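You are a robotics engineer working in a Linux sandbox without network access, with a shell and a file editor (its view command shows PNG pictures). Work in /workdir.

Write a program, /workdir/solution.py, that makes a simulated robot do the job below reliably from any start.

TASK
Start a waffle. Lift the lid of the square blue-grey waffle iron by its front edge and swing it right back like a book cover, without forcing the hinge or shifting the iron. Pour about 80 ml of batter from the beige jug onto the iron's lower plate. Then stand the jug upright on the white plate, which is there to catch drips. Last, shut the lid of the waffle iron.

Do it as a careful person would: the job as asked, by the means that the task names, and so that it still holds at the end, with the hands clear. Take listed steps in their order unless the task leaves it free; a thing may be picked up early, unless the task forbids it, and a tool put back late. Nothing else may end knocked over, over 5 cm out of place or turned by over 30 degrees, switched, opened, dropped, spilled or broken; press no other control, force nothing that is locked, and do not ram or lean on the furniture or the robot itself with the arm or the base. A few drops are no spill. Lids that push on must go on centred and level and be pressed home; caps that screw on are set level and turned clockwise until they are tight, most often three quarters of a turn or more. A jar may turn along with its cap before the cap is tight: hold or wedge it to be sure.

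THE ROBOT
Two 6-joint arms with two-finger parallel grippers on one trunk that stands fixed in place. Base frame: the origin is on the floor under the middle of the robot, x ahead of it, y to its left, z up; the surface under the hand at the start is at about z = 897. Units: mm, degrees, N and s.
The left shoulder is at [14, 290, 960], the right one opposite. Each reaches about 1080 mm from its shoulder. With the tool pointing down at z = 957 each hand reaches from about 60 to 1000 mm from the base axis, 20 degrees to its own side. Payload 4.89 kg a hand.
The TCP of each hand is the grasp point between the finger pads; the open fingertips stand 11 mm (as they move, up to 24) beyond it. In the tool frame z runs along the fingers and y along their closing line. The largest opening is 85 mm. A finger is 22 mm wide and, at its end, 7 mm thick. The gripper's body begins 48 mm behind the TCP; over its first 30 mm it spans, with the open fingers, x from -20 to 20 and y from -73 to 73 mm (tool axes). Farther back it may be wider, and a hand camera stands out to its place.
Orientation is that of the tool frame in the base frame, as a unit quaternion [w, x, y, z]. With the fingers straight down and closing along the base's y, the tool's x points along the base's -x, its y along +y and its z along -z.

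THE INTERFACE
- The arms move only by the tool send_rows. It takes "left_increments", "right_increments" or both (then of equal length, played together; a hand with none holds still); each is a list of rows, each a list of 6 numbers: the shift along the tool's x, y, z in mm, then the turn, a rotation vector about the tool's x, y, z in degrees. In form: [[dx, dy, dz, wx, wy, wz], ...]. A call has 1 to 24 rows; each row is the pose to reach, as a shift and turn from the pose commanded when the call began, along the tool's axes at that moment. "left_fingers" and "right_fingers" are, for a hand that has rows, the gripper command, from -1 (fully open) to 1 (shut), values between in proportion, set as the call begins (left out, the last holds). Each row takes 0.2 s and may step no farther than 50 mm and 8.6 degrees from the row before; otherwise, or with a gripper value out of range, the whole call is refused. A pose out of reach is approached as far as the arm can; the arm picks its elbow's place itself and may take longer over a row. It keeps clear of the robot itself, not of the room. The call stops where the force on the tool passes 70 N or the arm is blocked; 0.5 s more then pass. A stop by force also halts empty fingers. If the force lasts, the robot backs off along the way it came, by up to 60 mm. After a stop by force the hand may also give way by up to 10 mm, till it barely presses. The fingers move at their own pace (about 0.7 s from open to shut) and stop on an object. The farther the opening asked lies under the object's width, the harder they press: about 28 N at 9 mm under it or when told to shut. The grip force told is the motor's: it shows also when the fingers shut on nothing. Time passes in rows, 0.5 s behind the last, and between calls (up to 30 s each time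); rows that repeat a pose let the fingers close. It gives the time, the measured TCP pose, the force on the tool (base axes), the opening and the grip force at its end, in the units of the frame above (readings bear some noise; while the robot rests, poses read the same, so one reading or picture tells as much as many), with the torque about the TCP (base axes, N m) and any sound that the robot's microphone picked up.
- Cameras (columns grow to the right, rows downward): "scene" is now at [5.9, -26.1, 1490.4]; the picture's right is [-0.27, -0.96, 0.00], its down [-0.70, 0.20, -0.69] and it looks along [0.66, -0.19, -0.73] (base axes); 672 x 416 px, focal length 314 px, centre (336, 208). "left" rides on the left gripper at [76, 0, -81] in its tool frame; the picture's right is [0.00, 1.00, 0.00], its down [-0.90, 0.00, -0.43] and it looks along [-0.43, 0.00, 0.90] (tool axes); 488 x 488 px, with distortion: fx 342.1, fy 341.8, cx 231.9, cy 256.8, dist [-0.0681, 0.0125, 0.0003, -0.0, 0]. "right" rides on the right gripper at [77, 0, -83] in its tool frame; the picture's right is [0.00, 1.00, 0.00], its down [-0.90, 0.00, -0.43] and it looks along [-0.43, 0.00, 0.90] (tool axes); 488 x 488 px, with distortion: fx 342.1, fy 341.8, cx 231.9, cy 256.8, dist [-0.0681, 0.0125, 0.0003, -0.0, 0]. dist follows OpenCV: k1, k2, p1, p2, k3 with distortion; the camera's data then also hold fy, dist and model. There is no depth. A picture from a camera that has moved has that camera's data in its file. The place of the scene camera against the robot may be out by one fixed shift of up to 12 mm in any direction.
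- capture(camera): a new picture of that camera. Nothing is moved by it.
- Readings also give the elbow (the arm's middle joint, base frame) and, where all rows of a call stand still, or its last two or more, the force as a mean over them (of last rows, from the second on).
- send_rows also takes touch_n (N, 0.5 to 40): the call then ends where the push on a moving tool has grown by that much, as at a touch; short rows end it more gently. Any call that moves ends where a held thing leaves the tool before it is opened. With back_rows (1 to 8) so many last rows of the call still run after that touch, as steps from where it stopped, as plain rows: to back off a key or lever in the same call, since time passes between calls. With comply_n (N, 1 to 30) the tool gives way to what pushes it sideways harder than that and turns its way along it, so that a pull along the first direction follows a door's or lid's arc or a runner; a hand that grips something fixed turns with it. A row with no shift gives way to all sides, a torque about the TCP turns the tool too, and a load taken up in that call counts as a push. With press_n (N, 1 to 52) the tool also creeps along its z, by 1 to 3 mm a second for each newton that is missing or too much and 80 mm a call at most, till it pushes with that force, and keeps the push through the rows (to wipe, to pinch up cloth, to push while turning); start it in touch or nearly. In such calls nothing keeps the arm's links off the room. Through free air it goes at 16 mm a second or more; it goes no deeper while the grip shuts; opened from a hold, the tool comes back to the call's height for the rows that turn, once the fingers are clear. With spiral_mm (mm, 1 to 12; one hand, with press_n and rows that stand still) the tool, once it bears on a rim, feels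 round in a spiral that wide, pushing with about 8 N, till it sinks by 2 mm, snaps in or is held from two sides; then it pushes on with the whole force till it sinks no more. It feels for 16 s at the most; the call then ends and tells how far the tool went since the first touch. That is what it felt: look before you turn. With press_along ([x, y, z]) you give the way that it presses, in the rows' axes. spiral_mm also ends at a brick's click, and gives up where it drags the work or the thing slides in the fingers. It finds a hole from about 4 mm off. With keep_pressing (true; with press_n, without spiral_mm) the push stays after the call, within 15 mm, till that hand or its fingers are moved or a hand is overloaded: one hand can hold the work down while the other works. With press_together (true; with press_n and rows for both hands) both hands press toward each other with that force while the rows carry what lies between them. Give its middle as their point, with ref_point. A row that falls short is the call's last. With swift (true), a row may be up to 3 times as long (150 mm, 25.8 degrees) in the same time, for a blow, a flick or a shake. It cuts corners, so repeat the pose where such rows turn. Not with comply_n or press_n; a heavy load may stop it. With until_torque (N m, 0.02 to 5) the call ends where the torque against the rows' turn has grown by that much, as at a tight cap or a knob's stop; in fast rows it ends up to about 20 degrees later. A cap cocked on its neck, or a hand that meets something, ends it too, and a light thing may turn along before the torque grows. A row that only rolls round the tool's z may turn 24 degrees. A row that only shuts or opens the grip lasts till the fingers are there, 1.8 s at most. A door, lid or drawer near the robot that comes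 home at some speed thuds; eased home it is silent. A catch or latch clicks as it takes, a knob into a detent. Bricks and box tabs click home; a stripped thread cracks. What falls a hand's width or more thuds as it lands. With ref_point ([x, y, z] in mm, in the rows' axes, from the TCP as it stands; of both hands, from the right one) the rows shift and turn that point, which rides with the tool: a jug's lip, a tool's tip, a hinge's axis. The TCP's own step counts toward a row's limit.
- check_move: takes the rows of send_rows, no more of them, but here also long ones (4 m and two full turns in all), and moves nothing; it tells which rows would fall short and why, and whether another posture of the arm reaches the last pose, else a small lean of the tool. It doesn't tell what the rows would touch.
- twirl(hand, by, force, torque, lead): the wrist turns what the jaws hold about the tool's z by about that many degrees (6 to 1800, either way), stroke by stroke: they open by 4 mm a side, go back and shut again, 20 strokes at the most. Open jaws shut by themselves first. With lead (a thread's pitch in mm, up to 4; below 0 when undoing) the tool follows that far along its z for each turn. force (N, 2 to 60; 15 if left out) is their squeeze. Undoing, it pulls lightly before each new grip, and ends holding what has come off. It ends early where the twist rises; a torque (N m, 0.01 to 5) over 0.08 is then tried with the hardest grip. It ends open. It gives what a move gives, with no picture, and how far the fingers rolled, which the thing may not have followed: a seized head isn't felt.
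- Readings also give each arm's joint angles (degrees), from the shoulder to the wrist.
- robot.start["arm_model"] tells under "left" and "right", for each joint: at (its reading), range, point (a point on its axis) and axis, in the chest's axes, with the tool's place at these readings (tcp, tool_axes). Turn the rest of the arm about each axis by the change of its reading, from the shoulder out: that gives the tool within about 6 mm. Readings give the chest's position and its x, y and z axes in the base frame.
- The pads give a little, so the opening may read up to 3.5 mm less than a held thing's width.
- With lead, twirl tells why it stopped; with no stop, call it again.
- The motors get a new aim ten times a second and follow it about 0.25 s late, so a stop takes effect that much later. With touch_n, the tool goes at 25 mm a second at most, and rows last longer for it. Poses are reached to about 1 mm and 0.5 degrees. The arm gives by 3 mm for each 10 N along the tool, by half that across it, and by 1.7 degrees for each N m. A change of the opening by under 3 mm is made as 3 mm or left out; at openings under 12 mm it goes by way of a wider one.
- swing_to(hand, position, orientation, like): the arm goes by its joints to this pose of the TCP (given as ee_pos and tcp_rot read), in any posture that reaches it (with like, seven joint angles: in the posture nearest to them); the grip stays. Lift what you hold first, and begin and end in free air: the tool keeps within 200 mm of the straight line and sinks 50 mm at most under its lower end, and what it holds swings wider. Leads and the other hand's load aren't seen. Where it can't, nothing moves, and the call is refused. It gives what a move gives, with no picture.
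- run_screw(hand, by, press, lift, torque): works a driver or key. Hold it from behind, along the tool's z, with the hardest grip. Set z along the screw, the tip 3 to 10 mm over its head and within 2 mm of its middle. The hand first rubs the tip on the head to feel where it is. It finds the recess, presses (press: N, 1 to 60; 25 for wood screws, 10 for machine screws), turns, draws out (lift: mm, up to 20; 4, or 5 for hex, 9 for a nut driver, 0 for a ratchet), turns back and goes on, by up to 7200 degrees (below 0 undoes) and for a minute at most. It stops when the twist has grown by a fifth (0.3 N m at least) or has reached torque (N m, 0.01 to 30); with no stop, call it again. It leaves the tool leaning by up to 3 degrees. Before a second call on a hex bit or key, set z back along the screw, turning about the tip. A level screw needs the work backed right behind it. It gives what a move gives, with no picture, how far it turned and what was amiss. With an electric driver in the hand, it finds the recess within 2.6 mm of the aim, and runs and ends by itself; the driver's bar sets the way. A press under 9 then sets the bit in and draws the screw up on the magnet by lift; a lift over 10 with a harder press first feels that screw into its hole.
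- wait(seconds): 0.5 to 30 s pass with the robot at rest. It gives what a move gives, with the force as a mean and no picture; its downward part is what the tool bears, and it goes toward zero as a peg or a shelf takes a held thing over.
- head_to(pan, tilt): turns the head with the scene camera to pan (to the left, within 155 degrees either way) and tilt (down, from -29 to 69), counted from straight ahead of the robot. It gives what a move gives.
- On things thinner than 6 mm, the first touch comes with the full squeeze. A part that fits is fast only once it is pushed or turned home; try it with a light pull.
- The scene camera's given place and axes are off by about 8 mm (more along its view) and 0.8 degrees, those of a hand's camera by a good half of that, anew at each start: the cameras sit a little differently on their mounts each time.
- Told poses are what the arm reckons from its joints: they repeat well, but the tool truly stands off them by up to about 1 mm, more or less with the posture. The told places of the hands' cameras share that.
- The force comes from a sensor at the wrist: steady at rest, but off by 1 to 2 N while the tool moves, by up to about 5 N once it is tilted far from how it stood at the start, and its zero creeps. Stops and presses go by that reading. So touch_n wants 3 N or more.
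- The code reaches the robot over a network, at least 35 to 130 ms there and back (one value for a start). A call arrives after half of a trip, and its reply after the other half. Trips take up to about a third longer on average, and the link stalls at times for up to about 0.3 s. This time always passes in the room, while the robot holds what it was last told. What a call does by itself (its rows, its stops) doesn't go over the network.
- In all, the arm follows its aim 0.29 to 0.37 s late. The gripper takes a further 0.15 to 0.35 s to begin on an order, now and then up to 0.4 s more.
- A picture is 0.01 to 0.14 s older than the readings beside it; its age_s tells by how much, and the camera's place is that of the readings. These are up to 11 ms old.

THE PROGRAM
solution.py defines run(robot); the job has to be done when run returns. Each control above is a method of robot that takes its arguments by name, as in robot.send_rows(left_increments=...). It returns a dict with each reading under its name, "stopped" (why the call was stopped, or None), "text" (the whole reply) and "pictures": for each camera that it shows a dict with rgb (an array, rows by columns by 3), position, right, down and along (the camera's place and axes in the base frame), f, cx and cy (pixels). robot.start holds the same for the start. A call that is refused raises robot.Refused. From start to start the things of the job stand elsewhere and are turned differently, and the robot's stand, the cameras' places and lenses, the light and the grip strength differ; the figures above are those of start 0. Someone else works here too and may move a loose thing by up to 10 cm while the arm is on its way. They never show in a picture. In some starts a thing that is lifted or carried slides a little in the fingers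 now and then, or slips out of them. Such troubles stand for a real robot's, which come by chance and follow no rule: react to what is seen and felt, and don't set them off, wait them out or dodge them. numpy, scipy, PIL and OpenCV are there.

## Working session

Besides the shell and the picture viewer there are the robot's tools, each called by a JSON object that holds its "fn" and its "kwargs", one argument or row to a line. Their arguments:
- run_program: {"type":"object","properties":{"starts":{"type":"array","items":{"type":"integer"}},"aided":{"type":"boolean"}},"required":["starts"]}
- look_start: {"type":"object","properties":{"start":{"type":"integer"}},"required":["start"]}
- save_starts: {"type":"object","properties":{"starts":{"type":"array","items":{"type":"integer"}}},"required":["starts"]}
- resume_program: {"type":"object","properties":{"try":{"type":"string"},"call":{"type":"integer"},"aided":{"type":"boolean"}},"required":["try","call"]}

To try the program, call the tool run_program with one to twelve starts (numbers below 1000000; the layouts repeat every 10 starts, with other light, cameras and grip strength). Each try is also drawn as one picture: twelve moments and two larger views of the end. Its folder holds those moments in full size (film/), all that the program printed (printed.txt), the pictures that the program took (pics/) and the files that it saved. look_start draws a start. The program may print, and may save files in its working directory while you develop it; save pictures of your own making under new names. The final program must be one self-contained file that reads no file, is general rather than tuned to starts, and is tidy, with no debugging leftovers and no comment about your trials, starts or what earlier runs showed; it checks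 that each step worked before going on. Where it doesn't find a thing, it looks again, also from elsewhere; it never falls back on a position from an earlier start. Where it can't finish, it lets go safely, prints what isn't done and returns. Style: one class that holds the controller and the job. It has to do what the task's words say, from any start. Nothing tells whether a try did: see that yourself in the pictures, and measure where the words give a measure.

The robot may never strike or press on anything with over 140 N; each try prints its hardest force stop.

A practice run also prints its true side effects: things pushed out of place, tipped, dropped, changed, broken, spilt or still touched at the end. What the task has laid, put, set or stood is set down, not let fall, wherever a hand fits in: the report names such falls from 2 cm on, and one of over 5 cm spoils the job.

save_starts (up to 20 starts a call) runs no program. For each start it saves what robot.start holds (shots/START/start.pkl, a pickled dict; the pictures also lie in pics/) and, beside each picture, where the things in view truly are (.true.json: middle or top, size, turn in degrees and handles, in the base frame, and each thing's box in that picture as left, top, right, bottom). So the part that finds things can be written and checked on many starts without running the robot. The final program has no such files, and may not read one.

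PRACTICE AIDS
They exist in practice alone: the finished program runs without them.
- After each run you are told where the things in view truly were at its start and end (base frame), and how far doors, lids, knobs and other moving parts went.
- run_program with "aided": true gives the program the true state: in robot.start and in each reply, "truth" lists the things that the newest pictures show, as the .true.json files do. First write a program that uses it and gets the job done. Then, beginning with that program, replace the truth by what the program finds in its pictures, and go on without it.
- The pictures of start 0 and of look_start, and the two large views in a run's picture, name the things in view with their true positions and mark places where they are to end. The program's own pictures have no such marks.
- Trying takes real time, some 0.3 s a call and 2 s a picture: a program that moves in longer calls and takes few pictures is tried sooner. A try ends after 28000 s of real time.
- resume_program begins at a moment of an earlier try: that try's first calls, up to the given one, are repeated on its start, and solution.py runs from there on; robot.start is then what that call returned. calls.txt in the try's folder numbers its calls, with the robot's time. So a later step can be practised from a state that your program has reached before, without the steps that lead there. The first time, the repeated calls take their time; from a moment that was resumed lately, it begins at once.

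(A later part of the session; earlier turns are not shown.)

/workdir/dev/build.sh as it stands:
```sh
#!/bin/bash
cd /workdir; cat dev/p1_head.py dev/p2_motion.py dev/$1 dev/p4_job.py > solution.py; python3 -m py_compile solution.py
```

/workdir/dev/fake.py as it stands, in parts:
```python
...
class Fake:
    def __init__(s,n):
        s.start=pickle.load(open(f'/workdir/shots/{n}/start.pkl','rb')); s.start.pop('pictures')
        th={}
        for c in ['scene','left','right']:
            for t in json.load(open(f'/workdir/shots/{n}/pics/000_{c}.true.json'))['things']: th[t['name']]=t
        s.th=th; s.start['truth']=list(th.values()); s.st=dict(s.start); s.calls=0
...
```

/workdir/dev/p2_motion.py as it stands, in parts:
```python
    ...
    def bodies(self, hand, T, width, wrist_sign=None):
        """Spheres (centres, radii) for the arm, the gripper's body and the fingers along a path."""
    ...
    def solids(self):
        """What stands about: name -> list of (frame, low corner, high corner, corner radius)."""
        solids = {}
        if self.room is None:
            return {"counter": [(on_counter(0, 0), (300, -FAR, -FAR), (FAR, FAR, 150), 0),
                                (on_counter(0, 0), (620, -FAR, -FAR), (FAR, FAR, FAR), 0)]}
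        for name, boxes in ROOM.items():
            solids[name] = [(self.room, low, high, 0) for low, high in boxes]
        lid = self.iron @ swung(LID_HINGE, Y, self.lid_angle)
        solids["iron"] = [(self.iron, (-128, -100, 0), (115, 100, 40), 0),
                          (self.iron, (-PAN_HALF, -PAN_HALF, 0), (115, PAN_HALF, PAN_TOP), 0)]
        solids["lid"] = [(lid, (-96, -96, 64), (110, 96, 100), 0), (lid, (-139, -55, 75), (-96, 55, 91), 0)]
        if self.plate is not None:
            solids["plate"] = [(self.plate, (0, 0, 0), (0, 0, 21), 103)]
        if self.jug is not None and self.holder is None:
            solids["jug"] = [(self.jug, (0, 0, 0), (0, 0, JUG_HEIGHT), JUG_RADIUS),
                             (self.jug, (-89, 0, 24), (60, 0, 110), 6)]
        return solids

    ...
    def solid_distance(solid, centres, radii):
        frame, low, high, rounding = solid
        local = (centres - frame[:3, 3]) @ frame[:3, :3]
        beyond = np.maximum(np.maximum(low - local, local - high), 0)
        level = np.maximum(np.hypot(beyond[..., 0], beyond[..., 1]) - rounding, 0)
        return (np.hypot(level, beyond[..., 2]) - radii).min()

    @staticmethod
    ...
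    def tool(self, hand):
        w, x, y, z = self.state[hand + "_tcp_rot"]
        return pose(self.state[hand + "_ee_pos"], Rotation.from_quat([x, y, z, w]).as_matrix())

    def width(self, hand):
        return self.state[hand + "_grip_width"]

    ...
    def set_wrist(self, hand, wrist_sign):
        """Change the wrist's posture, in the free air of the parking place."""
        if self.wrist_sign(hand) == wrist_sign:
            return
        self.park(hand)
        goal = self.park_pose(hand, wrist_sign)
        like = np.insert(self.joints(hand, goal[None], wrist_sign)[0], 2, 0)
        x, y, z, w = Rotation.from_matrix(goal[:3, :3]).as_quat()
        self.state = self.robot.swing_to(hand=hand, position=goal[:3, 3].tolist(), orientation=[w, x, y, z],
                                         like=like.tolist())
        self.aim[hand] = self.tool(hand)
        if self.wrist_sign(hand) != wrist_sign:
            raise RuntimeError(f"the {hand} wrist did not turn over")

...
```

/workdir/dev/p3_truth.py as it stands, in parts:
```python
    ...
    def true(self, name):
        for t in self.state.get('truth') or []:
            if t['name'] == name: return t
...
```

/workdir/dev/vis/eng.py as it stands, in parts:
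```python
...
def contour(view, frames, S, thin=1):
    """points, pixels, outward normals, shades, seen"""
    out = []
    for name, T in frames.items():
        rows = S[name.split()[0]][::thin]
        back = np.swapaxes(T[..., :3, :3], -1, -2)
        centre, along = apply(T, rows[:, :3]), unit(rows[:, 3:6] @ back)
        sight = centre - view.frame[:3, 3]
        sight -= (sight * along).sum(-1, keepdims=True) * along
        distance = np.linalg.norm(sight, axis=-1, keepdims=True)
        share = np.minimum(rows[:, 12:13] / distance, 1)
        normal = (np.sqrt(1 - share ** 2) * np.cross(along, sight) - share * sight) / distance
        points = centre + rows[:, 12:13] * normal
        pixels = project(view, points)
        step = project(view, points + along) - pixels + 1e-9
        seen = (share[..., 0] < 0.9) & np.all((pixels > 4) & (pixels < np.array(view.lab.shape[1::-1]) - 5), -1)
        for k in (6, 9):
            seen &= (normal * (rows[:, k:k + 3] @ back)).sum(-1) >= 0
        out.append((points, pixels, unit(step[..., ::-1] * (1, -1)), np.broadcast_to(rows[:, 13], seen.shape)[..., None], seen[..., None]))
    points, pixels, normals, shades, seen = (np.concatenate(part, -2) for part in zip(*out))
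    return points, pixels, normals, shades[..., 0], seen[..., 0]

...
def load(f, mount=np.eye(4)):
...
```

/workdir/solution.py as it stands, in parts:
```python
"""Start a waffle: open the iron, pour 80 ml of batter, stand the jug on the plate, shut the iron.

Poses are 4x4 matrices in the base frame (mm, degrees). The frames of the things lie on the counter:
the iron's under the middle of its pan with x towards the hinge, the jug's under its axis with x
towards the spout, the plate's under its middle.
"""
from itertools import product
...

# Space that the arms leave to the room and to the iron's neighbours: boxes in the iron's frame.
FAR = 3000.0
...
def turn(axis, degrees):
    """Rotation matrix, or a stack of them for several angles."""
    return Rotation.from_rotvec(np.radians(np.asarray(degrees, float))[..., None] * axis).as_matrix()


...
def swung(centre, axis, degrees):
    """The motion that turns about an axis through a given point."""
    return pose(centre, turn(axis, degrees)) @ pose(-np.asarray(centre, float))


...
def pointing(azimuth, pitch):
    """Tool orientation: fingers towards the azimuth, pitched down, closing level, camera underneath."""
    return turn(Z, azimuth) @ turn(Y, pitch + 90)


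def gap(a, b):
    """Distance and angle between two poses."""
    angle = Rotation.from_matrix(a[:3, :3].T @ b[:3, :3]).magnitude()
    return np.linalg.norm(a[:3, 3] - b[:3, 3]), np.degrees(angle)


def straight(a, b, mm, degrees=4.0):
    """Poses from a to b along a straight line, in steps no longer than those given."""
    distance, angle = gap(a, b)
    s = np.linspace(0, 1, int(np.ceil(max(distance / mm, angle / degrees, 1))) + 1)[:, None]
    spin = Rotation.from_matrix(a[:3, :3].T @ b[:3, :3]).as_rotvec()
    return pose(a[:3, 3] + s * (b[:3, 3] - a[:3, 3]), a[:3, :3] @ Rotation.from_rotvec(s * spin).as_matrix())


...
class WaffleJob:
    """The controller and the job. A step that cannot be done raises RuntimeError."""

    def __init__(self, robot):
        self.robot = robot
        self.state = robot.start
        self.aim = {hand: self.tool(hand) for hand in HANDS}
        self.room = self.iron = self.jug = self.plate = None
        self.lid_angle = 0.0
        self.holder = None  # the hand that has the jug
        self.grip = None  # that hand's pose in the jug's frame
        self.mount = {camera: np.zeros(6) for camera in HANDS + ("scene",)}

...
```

```bash
cd /workdir/dev; cp p1_head.py p1_old.py; cp p4_job.py p4_old.py; cat > p1_head.py <<'EOF'
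"""Start a waffle: open the iron, pour 80 ml of batter, stand the jug on the plate, shut the iron.

Poses are 4x4 matrices in the base frame (mm, degrees). Each thing has a frame at its foot: the
iron's under the middle of its pan with x towards the hinge, the jug's under its axis with x towards
the spout, the plate's under its middle. Things are found by fitting their outlines to the pictures.
"""
from itertools import product
from types import SimpleNamespace

import cv2
import numpy as np
from scipy import ndimage
from scipy.spatial.transform import Rotation

HANDS = ("left", "right")
X, Y, Z = np.eye(3)
COUNTER_Z = 897.0
PORTION_ML = 80.0

# The right arm; the left one is its mirror image.
SHOULDER = np.array([60.0, -420.0, 960.0])
UPPER_ARM, FOREARM, WRIST_SIDE, WRIST_LINK, TOOL_LENGTH = 425.0, 392.0, 134.0, 100.0, 242.0
TOOL_AT_ZERO = np.array([[-1.0, 0, 0], [0, 0, 1], [0, 1, 0]])
JOINT_RANGE = np.array([[-165, 165], [-90, 107], [14, 158], [-60, 235], [18, 162], [-168, 168]], float)
STEEP, LEVEL = 1, -1  # the wrist's two postures, named after the tool directions that they suit
MIRROR = np.diag([1.0, -1, 1, 1])
CAMERA_IN_TOOL = np.array([76.5, 0, -82.0])
SIGHT_IN_TOOL = np.array([-0.233, 0, 0.972])  # a line of sight that passes clear of the fingers

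# The things, each in its own frame.
LID_BAR, LID_HINGE = np.array([-134.7, 0, 82.7]), np.array([100.0, 0, 70])
LID_OPEN = 100.0
PAN_TOP, PAN_HALF = 64.0, 92.0
JUG_HEIGHT, JUG_RADIUS = 120.0, 52.0
JUG_FLOOR, JUG_BORE = 4.0, (45.5, 49.5)  # inner radius at the floor and at the rim
JUG_BAR, JUG_BAR_SLOPE = np.array([-67.5, 0, 101.6]), 8.0  # the upper bar of the handle
PLATE_FLOOR = 8.0
CARRY_HEIGHT = 84.0

# What hides edges from a camera: boxes (low corner, high corner, radius added round them).
BULK = {"iron": [((-97, -74, 0), (81, 74, 40), 25), ((-78, -78, 0), (78, 78, 63), 12)],
        "lid": [((-69, -74, 70), (69, 74, 97), 25), ((-82, -82, 64), (82, 82, 80), 8),
                ((-135, -44, 73), (-135, 44, 93), 10)],
        "jug": [((0, 0, 0), (0, 0, 120), 51)],
        "handle": [((-86, 0, 94), (-50, 0, 112), 8)]}

# Space that the arms leave to the room and to the iron's neighbours: boxes in the iron's frame.
FAR = 3000.0
ROOM = {
    "counter": [((-349, -FAR, -FAR), (FAR, FAR, 0))],
    "wall": [((266, -FAR, 0), (FAR, FAR, FAR)), ((-54, -FAR, 600), (FAR, FAR, FAR))],
    "neighbours": [((-69, -FAR, 0), (FAR, -270, FAR)), ((-109, -FAR, 0), (FAR, -240, 25)),
                   ((-174, 190, 0), (FAR, FAR, 130)), ((-174, 560, 0), (FAR, FAR, 260)),
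                   ((-324, 275, 0), (FAR, FAR, 60))],
}


# ---------------------------------------------------------------------- geometry

def unit(v):
    v = np.asarray(v, float)
    return v / np.linalg.norm(v, axis=-1, keepdims=True)


def turn(axis, degrees):
    """Rotation matrix, or a stack of them for several angles."""
    return Rotation.from_rotvec(np.radians(np.asarray(degrees, float))[..., None] * axis).as_matrix()


def pose(position=(0, 0, 0), rotation=np.eye(3)):
    position = np.asarray(position, float)
    T = np.zeros(np.broadcast_shapes(position.shape[:-1], rotation.shape[:-2]) + (4, 4))
    T[..., :3, :3], T[..., :3, 3], T[..., 3, 3] = rotation, position, 1
    return T


def apply(T, points):
    return np.asarray(points, float) @ np.swapaxes(T[..., :3, :3], -1, -2) + T[..., None, :3, 3]


def swung(centre, axis, degrees):
    """The motion that turns about an axis through a given point."""
    return pose(centre, turn(axis, degrees)) @ pose(-np.asarray(centre, float))


def on_counter(x, y, yaw=0.0, height=0.0):
    return pose((x, y, COUNTER_Z + height), turn(Z, yaw))


def heading(vector):
    return np.degrees(np.arctan2(vector[1], vector[0]))


def lean(T):
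    """The angle between a frame's z and the vertical."""
    return np.degrees(np.arccos(np.clip(T[2, 2], -1, 1)))


def pointing(azimuth, pitch):
    """Tool orientation: fingers towards the azimuth, pitched down, closing level, camera underneath."""
    return turn(Z, azimuth) @ turn(Y, pitch + 90)


def gap(a, b):
    """Distance and angle between two poses."""
    angle = Rotation.from_matrix(a[:3, :3].T @ b[:3, :3]).magnitude()
    return np.linalg.norm(a[:3, 3] - b[:3, 3]), np.degrees(angle)


def straight(a, b, mm, degrees=4.0):
    """Poses from a to b along a straight line, in steps no longer than those given."""
    distance, angle = gap(a, b)
    s = np.linspace(0, 1, int(np.ceil(max(distance / mm, angle / degrees, 1))) + 1)[:, None]
    spin = Rotation.from_matrix(a[:3, :3].T @ b[:3, :3]).as_rotvec()
    return pose(a[:3, 3] + s * (b[:3, 3] - a[:3, 3]), a[:3, :3] @ Rotation.from_rotvec(s * spin).as_matrix())


def circle(radius, z, angles):
    a = np.radians(angles)
    return np.stack(np.broadcast_arrays(radius * np.cos(a), radius * np.sin(a), z), -1)


def beyond(box, points):
    """How far points lie outside a box (frame, low corner, high corner, added radius): sideways, and up or down."""
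    frame, low, high, rounding = box
    local = (points - frame[:3, 3]) @ frame[:3, :3]
    excess = np.maximum(low - local, local - high)
    return np.linalg.norm(np.maximum(excess[..., :2], 0), axis=-1) - rounding, excess[..., 2]


# ---------------------------------------------------------------------- outlines

def edge(points, radius=0.0, facing=(0, 0, 0), also=(0, 0, 0), shade=0):
    """Rows (place, direction, facing, also, radius, shade) for both sides of an edge, sharp or rounded.

    A side counts where it looks both of the ways given. Shade is 1 or -1 if it is brighter or darker beyond."""
    along = unit(np.gradient(points, axis=0, edge_order=2))
    rest = [np.broadcast_to(v, points.shape) for v in (facing, also)]
    rest += [np.broadcast_to(v, len(points)) for v in (radius, shade)]
    return np.vstack([np.column_stack([points, way * along] + rest) for way in (1, -1)])


def line(start, end, count, radius=0.0, **sides):
    return edge(np.linspace(start, end, count), radius, **sides)


def ring(radius, z, count, facing=1, **sides):
    outward = circle(1.0, 0.0, np.linspace(0, 360, count, endpoint=False))
    return edge(radius * outward + z * Z, facing=facing * outward, **sides)


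def rectangle(front, back, half, corner, z, fillet, **sides):
    """The edge round a level rectangle with round corners, itself rounded by a fillet."""
    centres = [(x, y * (half - corner), z)
               for x, y in ((back - corner, 1), (front + corner, 1), (front + corner, -1), (back - corner, -1))]
    rows = []
    for k, centre in enumerate(centres):
        outward, side = circle(1.0, 0.0, 90 * k + np.array([15, 45, 75])), circle(1.0, 0.0, 90 * k + 90)
        rows.append(edge(centre + (corner - fillet) * outward, fillet, outward, **sides))
        run_along = np.linspace(centre, centres[(k + 1) % 4], 14)
        rows.append(edge(run_along + (corner - fillet) * side, fillet, side, **sides))
    return np.vstack(rows)


def tube(corners, radius, counts, **sides):
    """The edges of a round handle that runs through corners, with bends at them."""
    corners = np.array(corners, float)
    bend = 14.5 * unit(np.diff(corners, axis=0))
    starts, ends = np.vstack([corners[0], corners[1:-1] + bend[1:]]), np.vstack([corners[1:-1] - bend[:-1], corners[-1]])
    s = np.array([0.2, 0.4, 0.6, 0.8])[:, None]
    runs = [np.linspace(a, b, count) for a, b, count in zip(starts, ends, counts)]
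    runs += [(1 - s) ** 2 * a + 2 * s * (1 - s) * c + s ** 2 * b for a, c, b in zip(ends, corners[1:], starts[1:])]
    return np.vstack([edge(points, radius, **sides) for points in runs])


OUTLINES = {name: np.vstack(edges) for name, edges in {
    "finger": [line((11, 1.6, -24), (11, 1.6, 5), 14, facing=-Y, shade=-1),
               line((11, 6.73, -24), (11, 6.73, -4), 10, facing=Y, shade=-1),
               line((11, 2, -26.23), (11, 5.2, -26.23), 6, facing=-Z, shade=-1),
               line((5.78, 1, 6.09), (5.78, 5, 6.09), 6, 5.22, facing=Z),
               line((6, 0.2, 11.31), (-5, 0.2, 11.31), 7, facing=Z, shade=1),
               line((-11, 0.2, 3), (-11, 0.2, -23), 14, facing=-X, shade=1)],
    "iron": [rectangle(-121.5, 103, 99.1, 24.6, 32.9, 6.4, also=Z), rectangle(-121.7, 103, 99.3, 24.6, 5.7, 0, also=-Z),
             rectangle(-89.8, 89.6, 89.9, 13, 58.9, 4.2, also=Z, shade=1),
             rectangle(-89.8, 89.6, 89.9, 13, 39.8, 0, also=-Z, shade=1)],
    "lid": [rectangle(-93.2, 94.2, 99.1, 24.9, 88.7, 8.8, also=Z), rectangle(-93.2, 94.2, 99.1, 24.9, 75.2, 3.8, also=-Z),
            rectangle(-91.5, 89.9, 89.9, 2, 66.6, 0, shade=1),
            tube([(-101, 50.3, 82.7), LID_BAR + 50.3 * Y, LID_BAR - 50.3 * Y, (-101, -50.3, 82.7)], 7.6, (6, 20, 6), shade=1)],
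    "jug": [ring(51.9, 120, 40), ring(48.7, 120, 40, facing=-1, shade=-1), ring(45.9, 1, 30, also=-Z),
            line((0, 0, 8), (0, 0, 112), 14, np.linspace(47.4, 51.3, 14))],
    "handle": [tube([(-54, 0, 29.6), (-84.1, 0, 35.6), (-87.8, 0, 98), (-55, 0, 103.8)], 5.7, (7, 14, 8)),
               line((52, 12.9, 121.5), (62.1, 2.6, 121.5), 5, facing=X), line((52, -12.9, 121.5), (62.1, -2.6, 121.5), 5, facing=X)],
    "batter": [ring(1.0, 0, 90, shade=1)],
    "plate": [ring(93.9, 20.4, 48, shade=-1), ring(97.2, 21, 48, shade=1), ring(100.2, 21.1, 48, shade=-1)],
}.items()}


def run(robot):
    WaffleJob(robot).run()


class WaffleJob:
    """The controller and the job. A step that cannot be done raises RuntimeError."""

    def __init__(self, robot):
        self.robot = robot
        self.state = robot.start
        self.aim = {hand: self.tool(hand) for hand in HANDS}
        self.mount = {camera: np.eye(4) for camera in HANDS + ("scene",)}  # true against told place
        self.at = {}  # the frames of the things that have been found
        self.room = None  # the iron's frame as first seen
        self.lid_angle = 0.0
        self.holder = None  # the hand that has the jug
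        self.grip = None  # that hand's pose in the jug's frame

EOF
cat > p3_engine.py <<'EOF'

    # ------------------------------------------------------------------ fitting outlines to pictures

    def look(self, camera):
        """Take a picture. Returns it with its gradients, its camera's data and the parts of the robot in the way."""
        picture = self.robot.capture(camera=camera)["pictures"][camera]
        axes = Rotation.from_matrix(np.column_stack([picture["right"], picture["down"], picture["along"]]))
        lab = cv2.cvtColor(np.asarray(picture["rgb"], np.float32) / 255, cv2.COLOR_RGB2Lab)
        soft = cv2.GaussianBlur(lab * np.float32((1, 1.5, 1.5)), (0, 0), 0.8)
        gx, gy = (cv2.Sobel(soft, cv2.CV_32F, dx, 1 - dx, scale=1 / 8) for dx in (1, 0))
        energy = (gx * gx + gy * gy).sum(2, keepdims=True) + 1.5 ** 2
        spheres = [spheres for hand in HANDS
                   for part, spheres in self.bodies(hand, self.tool(hand)[None], self.width(hand)).items()
                   if hand != camera or part == "fingers"]
        return SimpleNamespace(
            lab=lab, slope=(gx, gy), grain=np.stack([(gx * gx - gy * gy).sum(2), 2 * (gx * gy).sum(2)], -1) / energy,
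            frame=pose(picture["position"], axes.as_matrix()) @ self.mount[camera],
            focal=np.array([picture["f"], picture.get("fy", picture["f"])]),
            centre=np.array([picture["cx"], picture["cy"]]), lens=np.asarray(picture.get("dist", np.zeros(5)), float),
            spheres=(np.vstack([centres[0] for centres, _ in spheres]), np.hstack([radii for _, radii in spheres])))

    @staticmethod
    def project(view, points):
        local = (points - view.frame[:3, 3]) @ view.frame[:3, :3]
        depth = np.maximum(local[..., 2], 1e-3)
        x, y = np.clip(local[..., 0] / depth, -2, 2), np.clip(local[..., 1] / depth, -2, 2)
        k1, k2, p1, p2, k3 = view.lens
        r2 = x * x + y * y
        gain = 1 + r2 * (k1 + r2 * (k2 + r2 * k3)) + 2 * p1 * y + 2 * p2 * x
        return np.stack([x * gain + p2 * r2, y * gain + p1 * r2], -1) * view.focal + view.centre

    @staticmethod
    def sample(image, pixels):
        return cv2.remap(image, *np.moveaxis(pixels.astype(np.float32), -1, 0), cv2.INTER_LINEAR)

    @staticmethod
    def parts(thing, T, extra=0.0):
        """(outline, frames) for the parts of a thing; extra is the opening, the lid's angle or the batter's level."""
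        extra = np.asarray(extra, float)
        if thing == "fingers":
            return [("finger", T @ side @ pose(extra[..., None] / 2 * Y)) for side in (np.eye(4), MIRROR)]
        if thing == "iron":
            return [("iron", T), ("lid", T @ swung(LID_HINGE, Y, extra))]
        if thing == "jug":
            return [("jug", T), ("handle", T)]
        if thing == "body":
            return [("jug", T)]
        if thing == "batter":
            radius = np.interp(extra, (JUG_FLOOR, JUG_HEIGHT), JUG_BORE)[..., None, None]
            return [("batter", pose(T[..., :3, 3] + extra[..., None] * T[..., :3, 2], radius * np.eye(3)))]
        return [(thing, T)]

    def contour(self, view, parts, thin=1):
        """For each edge point of the parts: its place, pixel, outward direction, shade and whether it shows."""
        columns = []
        for name, T in parts:
            rows, turned = OUTLINES[name][::thin], np.swapaxes(T[..., :3, :3], -1, -2)
            centre, along, radius = apply(T, rows[:, :3]), unit(rows[:, 3:6] @ turned), rows[:, 12:13]
            sight = centre - view.frame[:3, 3]
            sight -= (sight * along).sum(-1, keepdims=True) * along
            distance = np.linalg.norm(sight, axis=-1, keepdims=True) + 1e-9
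            share = np.minimum(radius / distance, 1)
            normal = (np.sqrt(1 - share ** 2) * np.cross(along, sight) - share * sight) / distance
            points = centre + radius * normal
            pixels = self.project(view, points)
            step = self.project(view, points + along) - pixels + 1e-9
            shows = (share < 0.9) & np.all((pixels > 4) & (pixels < 2 * (0, 0)[0] + np.array(view.lab.shape[1::-1]) - 5), -1, keepdims=True)
            for way in (rows[:, 6:9], rows[:, 9:12]):
                shows &= (normal * (way @ turned)).sum(-1, keepdims=True) >= 0
            columns.append((points, pixels, unit(step[..., ::-1] * (1, -1)), np.broadcast_to(rows[:, 13:], shows.shape), shows))
        points, pixels, normals, shades, shows = (np.concatenate(column, -2) for column in zip(*columns))
        return points, pixels, normals, shades[..., 0], shows[..., 0]

    def hidden(self, view, points, thing, parts):
        """Which points of a thing lie behind its own parts, another thing or the robot."""
        if thing in ("fingers", "batter"):
            return np.zeros(len(points), bool)
        way = view.frame[:3, 3] - points
        centres, radii = view.spheres
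        share = np.clip(((centres[:, None] - points) * way).sum(-1) / (way * way).sum(-1), 0, 1)
        blocked = (np.linalg.norm(points + share[..., None] * way - centres[:, None], axis=-1) < radii[:, None]).any(0)
        ray = points[:, None] + np.linspace(0.1, 1, 60)[:, None] ** 2 * way[:, None]
        standing = {name: T for other in self.at for name, T in self.parts(other, self.frame(other), self.lid_angle)}
        for name, T in {**standing, **dict(parts)}.items():
            for box in BULK.get(name, ()):
                blocked |= (np.maximum(*beyond((T, *box), ray)) < -4).any(1)
        return blocked

    def agreement(self, view, parts_at, candidates, blur):
        """For each candidate, how well the picture's edges run along the outline."""
        field = cv2.GaussianBlur(view.grain, (0, 0), blur)
        thin = sum(len(OUTLINES[name]) for name, _ in parts_at(candidates[0])) // 150 + 1
        scores = []
        for batch in np.array_split(candidates, len(candidates) // 500 + 1):
            _, pixels, normals, _, shows = self.contour(view, parts_at(batch), thin)
            nx, ny, grain = normals[..., 0], normals[..., 1], self.sample(field, pixels)
            along = grain[..., 0] * (nx * nx - ny * ny) + grain[..., 1] * 2 * nx * ny
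            scores.append((shows * along).sum(1) / (shows.sum(1) + 10))
        return np.concatenate(scores)

    def nearest_edges(self, view, pixels, normals, shades, reach):
        """The offset in pixels from each outline point to the likeliest edge across it, and a weight for it."""
        steps = np.arange(-2 * reach, 2 * reach + 0.1, 0.25)
        slope = 0
        for shift in (-1, 0, 1):
            at = (pixels + shift * normals[:, ::-1] * (1, -1))[:, None] + steps[:, None] * normals[:, None]
            slope = slope + sum(self.sample(g, at) * normals[:, k, None, None] for k, g in enumerate(view.slope)) / 3
        strength = np.linalg.norm(slope, axis=-1) * (shades[:, None] * slope[..., 0] >= 0)
        strength = ndimage.gaussian_filter1d(strength, 1.5, axis=1)
        left, middle, right = strength[:, :-2], strength[:, 1:-1], strength[:, 2:]
        merit = ((middle > left) & (middle >= right)) * middle / (middle + 4) * np.exp(-0.5 * (steps[1:-1] / reach) ** 2)
        best = np.arange(len(pixels)), merit.argmax(1)
        left, middle, right = left[best], middle[best], right[best]
        offset = steps[1:-1][best[1]] + 0.125 * (left - right) / np.minimum(left - 2 * middle + right, -1e-9)
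        return offset, (merit[best] > 0) * middle ** 2 / (middle ** 2 + 1.5 ** 2)

    def refine(self, view, thing, parts_at, values, spread):
        """Move an outline onto the edges near it. Returns the share of it that they support, and the values."""
        for reach in (4, 3, 2, 1.5, 1, 1):
            nudged = values + np.vstack([0 * spread, np.diag(spread) / 100])
            points, pixels, normals, shades, shows = self.contour(view, parts_at(nudged))
            use = np.flatnonzero(shows[0])
            use = use[~self.hidden(view, points[0, use], thing, parts_at(values))]
            if len(use) < 10:
                return 0.0, values
            offset, weight = self.nearest_edges(view, pixels[0, use], normals[0, use], shades[0, use], reach)
            effect = 100 * ((pixels[1:, use] - pixels[0, use]) * normals[0, use]).sum(-1)
            step = np.zeros(len(values))
            for _ in range(4):
                weighted = effect * weight / (1 + (2 * (offset - step @ effect) / reach) ** 2) ** 2
                step = np.linalg.solve(weighted @ effect.T + np.eye(len(values)),
                                       weighted @ offset - values / np.maximum(spread, 1e-6) * (spread > 0))
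            values = values + step * spread
        return (weight * (np.abs(offset - step @ effect) < 1)).sum() / (len(use) + 10), values

    def fit(self, view, thing, guess, extra=0.0, pivot=(0, 0, 0), blur=2.5, tries=3, **freedom):
        """Find a thing near a guessed frame. Returns (support from 0 to 1, frame, extra).

        Each of x, y, z, rx, ry, rz (along and about the guess's axes) and more (added to extra) that may
        change is given as (the range searched either way, the step), or as its likely size alone."""
        def placed(v):
            shifted = pose(v[..., :3] + pivot, Rotation.from_rotvec(np.radians(v[..., 3:6])).as_matrix())
            return guess @ shifted @ pose(-np.asarray(pivot, float)), extra + v[..., 6]

        def parts_at(v):
            return self.parts(thing, *placed(v))

        spread, step = np.array([np.broadcast_to(freedom.get(name, 0), 2)
                                 for name in ("x", "y", "z", "rx", "ry", "rz", "more")], float).T
        axes = [np.arange(-(s // d), s // d + 1) * d if s > d else [0.0] for s, d in zip(spread, step)]
        candidates = np.stack(np.meshgrid(*axes), -1).reshape(-1, 7)
        scores = self.agreement(view, parts_at, candidates, blur)
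        results = []
        for _ in range(min(tries, len(candidates))):
            start = candidates[scores.argmax()]
            results.append(self.refine(view, thing, parts_at, start, spread))
            scores[np.all(np.abs(candidates - start) <= 2.5 * step, axis=1)] = -np.inf
        support, values = max(results, key=lambda result: result[0])
        return (support, *placed(values))

    def frame(self, thing):
        """Where a thing is now."""
        if thing == "jug" and self.holder:
            return self.tool(self.holder) @ np.linalg.inv(self.grip)
        return self.at[thing]
EOF
python3 - <<'EOF'
s=open('p3_engine.py').read()
s=s.replace("pixels < 2 * (0, 0)[0] + np.array(view.lab.shape[1::-1]) - 5","pixels < np.array(view.lab.shape[1::-1]) - 5")
open('p3_engine.py','w').write(s)
s=open('p2_motion.py').read()
s=s.replace('''        lid = self.iron @ swung(LID_HINGE, Y, self.lid_angle)
        solids["iron"] = [(self.iron, (-128, -100, 0), (115, 100, 40), 0),
                          (self.iron, (-PAN_HALF, -PAN_HALF, 0), (115, PAN_HALF, PAN_TOP), 0)]
        solids["lid"] = [(lid, (-96, -96, 64), (110, 96, 100), 0), (lid, (-139, -55, 75), (-96, 55, 91), 0)]
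        if self.plate is not None:
            solids["plate"] = [(self.plate, (0, 0, 0), (0, 0, 21), 103)]
        if self.jug is not None and self.holder is None:
            solids["jug"] = [(self.jug, (0, 0, 0), (0, 0, JUG_HEIGHT), JUG_RADIUS),
                             (self.jug, (-89, 0, 24), (60, 0, 110), 6)]
''','''        iron = self.at["iron"]
        lid = iron @ swung(LID_HINGE, Y, self.lid_angle)
        solids["iron"] = [(iron, (-132, -100, 0), (110, 100, 40), 0),
                          (iron, (-PAN_HALF, -PAN_HALF, 0), (110, PAN_HALF, PAN_TOP), 0)]
        solids["lid"] = [(lid, (-96, -99, 64), (106, 99, 98), 0), (lid, (-143, -58, 75), (-96, 58, 91), 0)]
        if "plate" in self.at:
            solids["plate"] = [(self.at["plate"], (0, 0, 0), (0, 0, 21), 103)]
        if "jug" in self.at and self.holder is None:
            solids["jug"] = [(self.at["jug"], (0, 0, 0), (0, 0, JUG_HEIGHT), JUG_RADIUS),
                             (self.at["jug"], (-89, 0, 24), (60, 0, 110), 6)]
''')
s=s.replace('''        frame, low, high, rounding = solid
        local = (centres - frame[:3, 3]) @ frame[:3, :3]
        beyond = np.maximum(np.maximum(low - local, local - high), 0)
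        level = np.maximum(np.hypot(beyond[..., 0], beyond[..., 1]) - rounding, 0)
        return (np.hypot(level, beyond[..., 2]) - radii).min()
''','''        return (np.hypot(*np.maximum(beyond(solid, centres), 0)) - radii).min()
''')
open('p2_motion.py','w').write(s)
EOF
cat fake.py; cat base.py | head -40; ls ../shots/0 ../shots/0/pics; python3 -c "
import json;print(json.dumps(json.load(open('/workdir/shots/0/pics/000_scene.true.json')))[:2500])"
```

```text
"""kinematic dry run of the planner on the saved layouts"""
import sys,json,pickle,time,os; sys.path.insert(0,'/workdir')
import numpy as np
import solution as S
from solution import *
class Fake:
    def __init__(s,n):
        s.start=pickle.load(open(f'/workdir/shots/{n}/start.pkl','rb')); s.start.pop('pictures')
        th={}
        for c in ['scene','left','right']:
            for t in json.load(open(f'/workdir/shots/{n}/pics/000_{c}.true.json'))['things']: th[t['name']]=t
        s.th=th; s.start['truth']=list(th.values()); s.st=dict(s.start); s.calls=0
    def send_rows(s,**k):
        s.calls+=1
        for h in HANDS:
            if h+'_increments' in k:
                rows=np.array(k[h+'_increments']); w,x,y,z=s.st[h+'_tcp_rot']
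                T=pose(s.st[h+'_ee_pos'],Rotation.from_quat([x,y,z,w]).as_matrix())
                P=[T]+[T@pose(r[:3],Rotation.from_rotvec(np.radians(r[3:])).as_matrix()) for r in rows]
                for a,b in zip(P,P[1:]):
                    g=gap(a,b); assert g[0]<=50 and g[1]<=8.6,g
                q=Rotation.from_matrix(P[-1][:3,:3]).as_quat()
                s.st[h+'_ee_pos']=P[-1][:3,3]; s.st[h+'_tcp_rot']=[q[3],*q[:3]]; s.st['t']+=0.2*len(rows)+0.5
                if h+'_fingers' in k: s.st[h+'_grip_width']=max(13,(1-k[h+'_fingers'])*42.5)
                s.st[h+'_mean force']=[0,0,0]
        return dict(s.st)
    def head_to(s,**k): return dict(s.st)
    def wait(s,**k): return dict(s.st)
class Dry(WaffleJob):
    def snap(s,*a): pass
    def note(s,*a): pass
    def check_lid(s,h): pass
    def check_jug_on_plate(s):
        for h in HANDS: s.park(h)
    def plan_lid(s):
        r=super().plan_lid(); print('  lid',r); return r
    def plan_jug(s):
        r=super().plan_jug(); print('  jug',r[0],round(heading(r[1][:3,2])),round(heading((s.jug@r[1])[:3,2])), 'pour',np.round(s.plan_pour(r[0],r[1],pose(84*Z)@s.jug@r[1]))); return r
    def plan_gauging(s):
        r=super().plan_gauging(); print('  gauge',r[0][:3,3].round(),round(heading(r[0][:3,2])),r[1][:3,3].round()); return r
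if __name__=='__main__':
  S.print=lambda *a:None
  for n in range(10):
    t=time.time(); f=Fake(n); print(n)
    try: Dry(f).run()
    except RuntimeError as e: print('  FAIL',e)
    print('  ',f.calls,round(f.st['t']),round(time.time()-t,1))
import numpy as np, cv2, pickle, time, os
from scipy.spatial.transform import Rotation as Rot

def unit(v):
    v = np.asarray(v, float)
    return v / np.linalg.norm(v)

def turn(axis, deg):
    return Rot.from_rotvec(unit(axis) * np.radians(deg)).as_matrix()

def frame(z, y):
    z = unit(z); y = np.asarray(y, float); y = unit(y - z * (y @ z))
    return np.column_stack([np.cross(y, z), y, z])

def quat_R(q):
    return Rot.from_quat([q[1], q[2], q[3], q[0]]).as_matrix()

def R_quat(R):
    q = Rot.from_matrix(R).as_quat()
    return [float(q[3]), float(q[0]), float(q[1]), float(q[2])]

class Ctl:
    def __init__(s, robot):
        s.r = robot; s.last = robot.start; s.cmd = {}; s.n = 0
        for h in ('left', 'right'): s.sync(h)
    def pose(s, h):
        return np.array(s.last[h + '_ee_pos'], float), quat_R(s.last[h + '_tcp_rot'])
    def sync(s, h):
        s.cmd[h] = s.pose(h)
    def send(s, h, poses, fingers=None, **kw):
        for i in range(0, len(poses), 24):
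            p0, R0 = s.cmd[h]
            part = poses[i:i + 24]
            rows = [[float(x) for x in np.r_[R0.T @ (p - p0), np.degrees(Rot.from_matrix(R0.T @ R).as_rotvec())]] for p, R in part]
            a = {h + '_increments': rows}
            if fingers is not None: a[h + '_fingers'] = float(fingers)
            s.last = s.r.send_rows(**a, **kw)
            if s.last['stopped']:
                print('STOPPED', s.last['stopped']); s.sync(h); return False
            s.cmd[h] = part[-1]
../shots/0:
pics
start.pkl

../shots/0/pics:
000_left.json
000_left.png
000_left.true.json
000_right.json
000_right.png
000_right.true.json
000_scene.json
000_scene.png
000_scene.true.json
{"time_s": 0.0, "things": [{"name": "waffle iron lid", "centre": [716.0, 50.0, 979.0], "handles": [[585.0, 50.0, 980.0]], "moves": "turns", "axis": [0.0, 1.0, 0.0], "pivot": [820.0, 50.0, 967.0], "now": -0.0, "shut_open": [0.0, 100.0], "box": [192, 128, 276, 196]}, {"name": "batter jug", "centre": [538.0, -257.0, 957.0], "size": [146.0, 104.0, 120.0], "yaw": -100.0, "tilt": 0, "foot_top_z": [897.0, 1017.0], "box": [339, 152, 406, 215]}, {"name": "waffle iron", "centre": [711.0, 50.0, 929.0], "size": [200.0, 226.0, 64.0], "yaw": -90.0, "tilt": 0, "foot_top_z": [897.0, 961.0], "box": [199, 168, 281, 214]}, {"name": "side plate", "centre": [490.0, 150.0, 908.0], "size": [206.0, 206.0, 22.0], "yaw": 90.0, "tilt": 0, "foot_top_z": [897.0, 918.0], "box": [151, 213, 246, 288]}, {"name": "citrus press ram", "centre": [720.0, -280.0, 1161.0], "moves": "slides", "axis": [0.0, 0.0, -1.0], "now": -0.0, "shut_open": [0.0, 70.0], "box": [338, 54, 363, 87]}]}
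```

```bash
cd /workdir/dev; cat > vis/off.py <<'EOF'
"""offline harness: the real class on saved pictures"""
import sys,pickle,glob,json,time,os
src=''.join(open('/workdir/dev/'+f).read() for f in ('p1_head.py','p2_motion.py','p3_engine.py','p3_vision.py','p4_job.py') if os.path.exists('/workdir/dev/'+f))
exec(src)
class Rob:
    def capture(s,camera): return {'pictures':{camera:s.pic}}
def quat(T):
    q=Rotation.from_matrix(T[:3,:3]).as_quat(); return [q[3],*q[:3]]
def state_of(d):
    st={'t':0}
    for h in HANDS:
        st[h+'_ee_pos']=d['tool'][h][:3,3]; st[h+'_tcp_rot']=quat(d['tool'][h]); st[h+'_grip_width']=d['width'][h]
        st[h+'_joint angles']=[0,0,0,0,0,d.get('sign',{}).get(h,1),0]
    return st
def job_for(f,job=None):
    d=pickle.load(open(f,'rb')); r=Rob(); r.pic=d['pic']; r.start=state_of(d)
    if job is None: job=WaffleJob(r)
    job.robot=r; job.state=r.start; job.aim={h:job.tool(h) for h in HANDS}; job.d=d
    return job
def job_for_shot(n):
    st=pickle.load(open(f'/workdir/shots/{n}/start.pkl','rb')); r=Rob(); r.pic=st['pictures']['scene']; r.start=st
    job=WaffleJob(r); job.d={'truth':json.load(open(f'/workdir/shots/{n}/pics/000_scene.true.json'))['things'],'cam':'scene'}
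    return job
def truth(d):
    F={}; t={x['name']:x for x in d['truth'] or []}
    if 'waffle iron lid' in t:
        l=t['waffle iron lid']; F['iron']=on_counter(l['pivot'][0]-100,l['pivot'][1]); F['lid']=l['now']
    if 'side plate' in t: F['plate']=on_counter(*t['side plate']['centre'][:2])
    if 'batter jug' in t:
        j=t['batter jug']; R=turn(Z,j['yaw'])@turn(Y,j['tilt']); F['jug']=pose(np.array(j['centre'])-R@[-21,0,60],R)
    return F
def err(T,T0):
    return np.r_[T[:3,3]-T0[:3,3],(heading(T[:3,0])-heading(T0[:3,0])+180)%360-180]
def draw(job,view,parts,thing='jug',sc=2,gamma=.7):
    im=cv2.resize((255*(job.robot.pic['rgb'][...,::-1]/255.)**gamma).astype(np.uint8),None,fx=sc,fy=sc,interpolation=cv2.INTER_CUBIC)
    if parts:
        points,pixels,normals,shades,seen=job.contour(view,parts); seen=seen&~job.hidden(view,points,thing,parts)
        for (u,v),s in zip(pixels[seen],shades[seen]):
            cv2.circle(im,(int(((u+.5)*sc-.5)*16),int(((v+.5)*sc-.5)*16)),20,{0:(255,0,255),1:(0,0,255),-1:(255,128,0)}[int(s)],-1,cv2.LINE_AA,4)
    return im
def sheet(ims,cols):
    H=max(i.shape[0] for i in ims);W=max(i.shape[1] for i in ims); M=np.zeros(((len(ims)+cols-1)//cols*H,cols*W,3),np.uint8)
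    for k,i in enumerate(ims): M[k//cols*H:k//cols*H+i.shape[0],k%cols*W:k%cols*W+i.shape[1]]=i
    cv2.imwrite('/workdir/dev/v.png',M)
np.set_printoptions(precision=2,suppress=True,linewidth=200)
EOF
cat > vis/s1.py <<'EOF'
from off import *
jobs=[(f[14:27],job_for(f)) for f in sorted(glob.glob('/workdir/runs/011*/03_survey.pkl'))]+[(n,job_for_shot(n)) for n in range(20)]
for name,job in jobs:
    v=job.look('scene'); F=truth(job.d); out=[]
    for thing,key,kw in (('iron','iron',dict(x=(250,9),y=(450,9),rz=10)),('body','jug',dict(x=(250,7),y=(550,7))),('plate','plate',dict(x=(250,7),y=(550,7)))):
        t=time.time()
        res=[]; orig=job.refine
        def spy(*a): r=orig(*a); res.append(r); return r
        job.refine=spy
        s,T,e=job.fit(v,thing,on_counter(640,0),blur=1.5,tries=6,**kw); del job.refine
        good=[round(r[0],2) for r in res if key in F and np.hypot(*(r[1][:2]+(640,0)-F[key][:2,3]))<30]; bad=[round(r[0],2) for r in res if key not in F or np.hypot(*(r[1][:2]+(640,0)-F[key][:2,3]))>=30]
        first=key in F and np.hypot(*(res[0][1][:2]+(640,0)-F[key][:2,3]))<30
        out.append(f"{key} {err(T,F[key])[:2].round() if key in F else None} {int(first)} good {max(good,default=0)} bad {max(bad,default=0)} {time.time()-t:.1f}s")
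    print(name,' | '.join(out),flush=True)
EOF
cd vis; python3 s1.py
```

```text
011_start1/03 iron [22. 12.] 0 good 0.5 bad 0.34 0.6s | jug [13. 12.] 1 good 0.58 bad 0.3 0.5s | plate [18. 16.] 1 good 0.27 bad 0.17 0.5s
011_start10/0 iron [-9. 12.] 0 good 0.55 bad 0.35 0.6s | jug [-11.   8.] 1 good 0.69 bad 0.37 0.5s | plate [-10.  13.] 1 good 0.42 bad 0.17 0.5s
011_start3/03 iron [47.  7.] 0 good 0.37 bad 0.44 0.5s | jug [22.  5.] 1 good 0.67 bad 0.47 0.4s | plate [18. 11.] 1 good 0.41 bad 0.18 0.4s
011_start5/03 iron [  8. -13.] 0 good 0.57 bad 0.39 0.5s | jug [  6. -11.] 1 good 0.72 bad 0.35 0.4s | plate [  9. -10.] 1 good 0.59 bad 0.18 0.4s
011_start6/03 iron [15. 11.] 1 good 0.53 bad 0.41 0.5s | jug [13.  8.] 1 good 0.66 bad 0.33 0.4s | plate [13. 15.] 1 good 0.44 bad 0.19 0.4s
011_start7/03 iron [-2. -2.] 1 good 0.6 bad 0.33 0.5s | jug [ 1. -1.] 1 good 0.61 bad 0.32 0.4s | plate [-1. -2.] 1 good 0.64 bad 0.19 0.4s
011_start8/03 iron [-1. -0.] 0 good 0.58 bad 0.33 0.4s | jug [-3.  2.] 1 good 0.66 bad 0.34 0.4s | plate [-1.  2.] 1 good 0.73 bad 0.18 0.4s
011_start9/03 iron [ 0. -1.] 1 good 0.6 bad 0.28 0.5s | jug [-6. -1.] 1 good 0.56 bad 0.37 0.4s | plate [-2. -0.] 1 good 0.35 bad 0.19 0.4s
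0 iron [10.  4.] 0 good 0.41 bad 0.38 0.5s | jug [ 9. -5.] 1 good 0.69 bad 0.33 0.4s | plate [5. 5.] 1 good 0.45 bad 0.18 0.4s
1 iron [21. 14.] 0 good 0.52 bad 0.37 0.5s | jug [15. 12.] 1 good 0.63 bad 0.31 0.4s | plate [14. 14.] 1 good 0.39 bad 0.35 0.4s
2 iron [ 50. -12.] 0 good 0 bad 0.35 0.5s | jug [ 25. -17.] 0 good 0.3 bad 0.61 0.4s | plate [21. -7.] 1 good 0.39 bad 0.19 0.4s
3 iron [-198.  294.] 0 good 0 bad 0.34 0.5s | jug [21.  6.] 1 good 0.71 bad 0.43 0.4s | plate [18. 12.] 1 good 0.42 bad 0.21 0.5s
4 iron [16.  6.] 0 good 0.42 bad 0.28 0.5s | jug [13.  2.] 1 good 0.6 bad 0.35 0.4s | plate [17. 11.] 1 good 0.41 bad 0.17 0.4s
5 iron [  7. -17.] 0 good 0.55 bad 0.36 0.5s | jug [  5. -14.] 1 good 0.69 bad 0.29 0.4s | plate [  8. -14.] 1 good 0.67 bad 0.23 0.4s
6 iron [ 9. 11.] 0 good 0.49 bad 0.37 0.5s | jug [6. 8.] 1 good 0.65 bad 0.29 0.4s | plate [ 6. 13.] 1 good 0.47 bad 0.16 0.5s
7 iron [25. -1.] 0 good 0.39 bad 0.27 0.5s | jug [ 2. -1.] 1 good 0.64 bad 0.28 0.4s | plate [ 2. -1.] 1 good 0.51 bad 0.15 0.4s
8 iron [-2.  0.] 0 good 0.54 bad 0.37 0.5s | jug [-2.  3.] 1 good 0.74 bad 0.35 0.4s | plate [-0.  3.] 1 good 0.67 bad 0.17 0.4s
9 iron [21. -2.] 1 good 0.61 bad 0.28 0.5s | jug [-4. -0.] 1 good 0.61 bad 0.38 0.4s | plate [-3. -0.] 1 good 0.35 bad 0.18 0.4s
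10 iron [-3. 14.] 0 good 0.52 bad 0.3 0.5s | jug [-4. 11.] 1 good 0.66 bad 0.4 0.4s | plate [-5. 17.] 1 good 0.45 bad 0.16 0.4s
11 iron [-4. -3.] 0 good 0.59 bad 0.41 0.5s | jug [ 0. -5.] 1 good 0.7 bad 0.34 0.4s | plate [-3. -5.] 1 good 0.46 bad 0.21 0.4s
12 iron [ 33. 341.] 0 good 0 bad 0.34 0.5s | jug [22. -9.] 1 good 0.58 bad 0.34 0.4s | plate [15.  5.] 1 good 0.37 bad 0.22 0.5s
13 iron [31.  6.] 0 good 0 bad 0.32 0.5s | jug [-2.  5.] 1 good 0.72 bad 0.41 0.4s | plate [0. 8.] 1 good 0.6 bad 0.18 0.5s
14 iron [19. -1.] 1 good 0.49 bad 0.28 0.5s | jug [-0. -1.] 1 good 0.78 bad 0.33 0.4s | plate [ 0. -0.] 1 good 0.57 bad 0.17 0.4s
15 iron [-12.  -3.] 1 good 0.55 bad 0.26 0.5s | jug [-8. -7.] 1 good 0.57 bad 0.35 0.4s | plate [-14.  -4.] 1 good 0.52 bad 0.16 0.4s
16 iron [-1.  4.] 1 good 0.55 bad 0.26 0.5s | jug [-3.  3.] 1 good 0.71 bad 0.38 0.4s | plate [-4.  6.] 1 good 0.54 bad 0.19 0.4s
17 iron [-272.  350.] 0 good 0 bad 0.29 0.5s | jug [8. 9.] 1 good 0.73 bad 0.3 0.4s | plate [ 4. 12.] 1 good 0.53 bad 0.24 0.4s
18 iron [-2. -7.] 1 good 0.53 bad 0.38 0.4s | jug [-1. -3.] 1 good 0.72 bad 0.36 0.4s | plate [-0. -4.] 1 good 0.6 bad 0.16 0.4s
19 iron [71. -3.] 0 good 0 bad 0.32 0.4s | jug [19. -1.] 1 good 0.67 bad 0.23 0.4s | plate [28.  7.] 1 good 0.45 bad 0.2 0.4s
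```

```bash
cd /workdir/dev/vis; cat > s2.py <<'EOF'
from off import *
jobs=[(f[14:27],job_for(f)) for f in sorted(glob.glob('/workdir/runs/011*/03_survey.pkl'))]+[(n,job_for_shot(n)) for n in range(20)]
ims=[]
g=lambda r,z:np.array([(x,y,z) for x in (-r,0,r) for y in (-r,0,r)],float)
for name,job in jobs:
    v=job.look('scene'); F=truth(job.d)
    med=lambda P:np.median(job.sample(v.lab,job.project(v,P)[None])[0],0)
    c=med(np.array([(x,y,897) for x in range(450,700,20) for y in range(-500,400,20)],float))
    print(name,'counter',c.round(),'all',np.median(v.lab.reshape(-1,3),0).round(),*[(k,(med(apply(F[k],P))-c).round()) for k,P in (('iron',g(45,97)),('jug',np.vstack([g(18,110),g(18,50)])),('plate',g(40,10))) if k in F])
    ims.append(job.robot.pic['rgb'][...,::-1][:300,60:600])
sheet(ims[:24],4)
EOF
python3 s2.py
```

```text
011_start1/03 counter [60.  3. 17.] all [47.  3. 13.] ('iron', array([-11.,  -7., -18.], dtype=float32)) ('jug', array([-12.,   1.,   4.], dtype=float32)) ('plate', array([ 6., -3., -5.], dtype=float32))
011_start10/0 counter [53.  7. 20.] all [43.  6. 16.] ('iron', array([ -7.,  -9., -17.], dtype=float32)) ('jug', array([-2.,  1.,  7.], dtype=float32)) ('plate', array([11., -3., -5.], dtype=float32))
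011_start3/03 counter [60.  5. 19.] all [48.  4. 15.] ('iron', array([-10.,  -8., -19.], dtype=float32)) ('jug', array([-8., -0.,  5.], dtype=float32)) ('plate', array([ 5., -3., -6.], dtype=float32))
011_start5/03 counter [54.  7. 21.] all [46.  6. 17.] ('iron', array([ -6.,  -9., -17.], dtype=float32)) ('jug', array([-6., -0.,  4.], dtype=float32)) ('plate', array([ 7., -3., -5.], dtype=float32))
011_start6/03 counter [55.  7. 18.] all [48.  5. 14.] ('iron', array([ -7.,  -9., -18.], dtype=float32)) ('jug', array([-7., -0.,  6.], dtype=float32)) ('plate', array([13., -3., -3.], dtype=float32))
011_start7/03 counter [59.  2. 20.] all [50.  2. 16.] ('iron', array([ -7.,  -8., -19.], dtype=float32)) ('jug', array([-8.,  1.,  7.], dtype=float32)) ('plate', array([23., -5., -8.], dtype=float32))
011_start8/03 counter [58.  6. 17.] all [47.  6. 15.] ('iron', array([ -9.,  -8., -19.], dtype=float32)) ('jug', array([-10.,  -1.,   5.], dtype=float32)) ('plate', array([21., -3., -6.], dtype=float32))
011_start9/03 counter [63.  6. 21.] all [50.  5. 17.] ('iron', array([ -9.,  -9., -19.], dtype=float32)) ('jug', array([-12.,   0.,   5.], dtype=float32)) ('plate', array([ 7., -4., -5.], dtype=float32))
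0 counter [57.  6. 19.] all [41.  6. 16.] ('iron', array([-17.,  -7., -17.], dtype=float32)) ('jug', array([-9.,  0.,  5.], dtype=float32)) ('plate', array([20., -3., -5.], dtype=float32))
1 counter [56.  4. 15.] all [42.  3. 14.] ('iron', array([ -7.,  -7., -17.], dtype=float32)) ('jug', array([-13.,  -1.,   1.], dtype=float32)) ('plate', array([ 29.,  -5., -11.], dtype=float32))
2 counter [62.  7. 18.] all [42.  7. 15.] ('iron', array([-19.,  -7., -17.], dtype=float32)) ('jug', array([-23.,   1.,   3.], dtype=float32)) ('plate', array([ 5., -1., -2.], dtype=float32))
3 counter [61.  5. 19.] all [43.  5. 15.] ('iron', array([-17.,  -7., -17.], dtype=float32)) ('jug', array([-15.,   0.,   4.], dtype=float32)) ('plate', array([ 8., -3., -5.], dtype=float32))
4 counter [55.  4. 19.] all [49.  3. 18.] ('iron', array([ -6.,  -8., -17.], dtype=float32)) ('jug', array([-14.,  -0.,   3.], dtype=float32)) ('plate', array([34., -6., -9.], dtype=float32))
5 counter [51.  6. 19.] all [38.  6. 14.] ('iron', array([ -3.,  -8., -16.], dtype=float32)) ('jug', array([-9., -1.,  3.], dtype=float32)) ('plate', array([28., -4., -7.], dtype=float32))
6 counter [52.  6. 16.] all [45.  5. 16.] ('iron', array([ -6.,  -8., -15.], dtype=float32)) ('jug', array([-27.,  -2.,  -1.], dtype=float32)) ('plate', array([31., -4., -7.], dtype=float32))
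7 counter [59.  2. 19.] all [47.  2. 17.] ('iron', array([ -7.,  -8., -19.], dtype=float32)) ('jug', array([-14.,   1.,   3.], dtype=float32)) ('plate', array([11., -3., -7.], dtype=float32))
8 counter [57.  6. 16.] all [44.  5. 16.] ('iron', array([ -8.,  -8., -18.], dtype=float32)) ('jug', array([-27.,  -2.,   2.], dtype=float32)) ('plate', array([27., -4., -8.], dtype=float32))
9 counter [54.  6. 19.] all [45.  5. 17.] ('iron', array([ -1.,  -9., -17.], dtype=float32)) ('jug', array([-33.,  -2.,  -4.], dtype=float32)) ('plate', array([ 37.,  -6., -10.], dtype=float32))
10 counter [51.  7. 19.] all [37.  6. 14.] ('iron', array([-15.,  -8., -16.], dtype=float32)) ('jug', array([-5.,  1.,  7.], dtype=float32)) ('plate', array([17., -3., -4.], dtype=float32))
11 counter [60.  6. 21.] all [55.  5. 20.] ('iron', array([ -0.,  -8., -17.], dtype=float32)) ('jug', array([-34.,  -0.,  -3.], dtype=float32)) ('plate', array([ 35.,  -5., -10.], dtype=float32))
12 counter [71.  7. 23.] all [53.  7. 21.] ('iron', array([-14.,  -9., -19.], dtype=float32)) ('jug', array([-29.,   1.,   1.], dtype=float32)) ('plate', array([ 5., -2., -3.], dtype=float32))
13 counter [54.  4. 18.] all [42.  4. 16.] ('iron', array([ -7.,  -8., -17.], dtype=float32)) ('jug', array([-8.,  1.,  6.], dtype=float32)) ('plate', array([13., -3., -5.], dtype=float32))
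14 counter [51.  6. 19.] all [44.  5. 17.] ('iron', array([ -3.,  -7., -17.], dtype=float32)) ('jug', array([-27.,  -1.,  -1.], dtype=float32)) ('plate', array([38., -5., -8.], dtype=float32))
15 counter [47.  6. 17.] all [44.  6. 15.] ('iron', array([ -3.,  -8., -15.], dtype=float32)) ('jug', array([-5.,  1.,  6.], dtype=float32)) ('plate', array([32., -3., -7.], dtype=float32))
16 counter [59.  6. 20.] all [51.  5. 17.] ('iron', array([ -3.,  -8., -18.], dtype=float32)) ('jug', array([-37.,   0.,  -4.], dtype=float32)) ('plate', array([ 30.,  -5., -11.], dtype=float32))
17 counter [60.  7. 21.] all [43.  7. 16.] ('iron', array([-11.,  -8., -17.], dtype=float32)) ('jug', array([-15.,   1.,   3.], dtype=float32)) ('plate', array([16., -4., -8.], dtype=float32))
18 counter [60.  9. 19.] all [43.  8. 15.] ('iron', array([-11.,  -9., -16.], dtype=float32)) ('jug', array([-37.,  -3.,  -3.], dtype=float32)) ('plate', array([29., -4., -7.], dtype=float32))
19 counter [59.  8. 17.] all [41.  7. 16.] ('iron', array([-10.,  -9., -17.], dtype=float32)) ('jug', array([-12.,   0.,   4.], dtype=float32)) ('plate', array([27., -4., -8.], dtype=float32))
```

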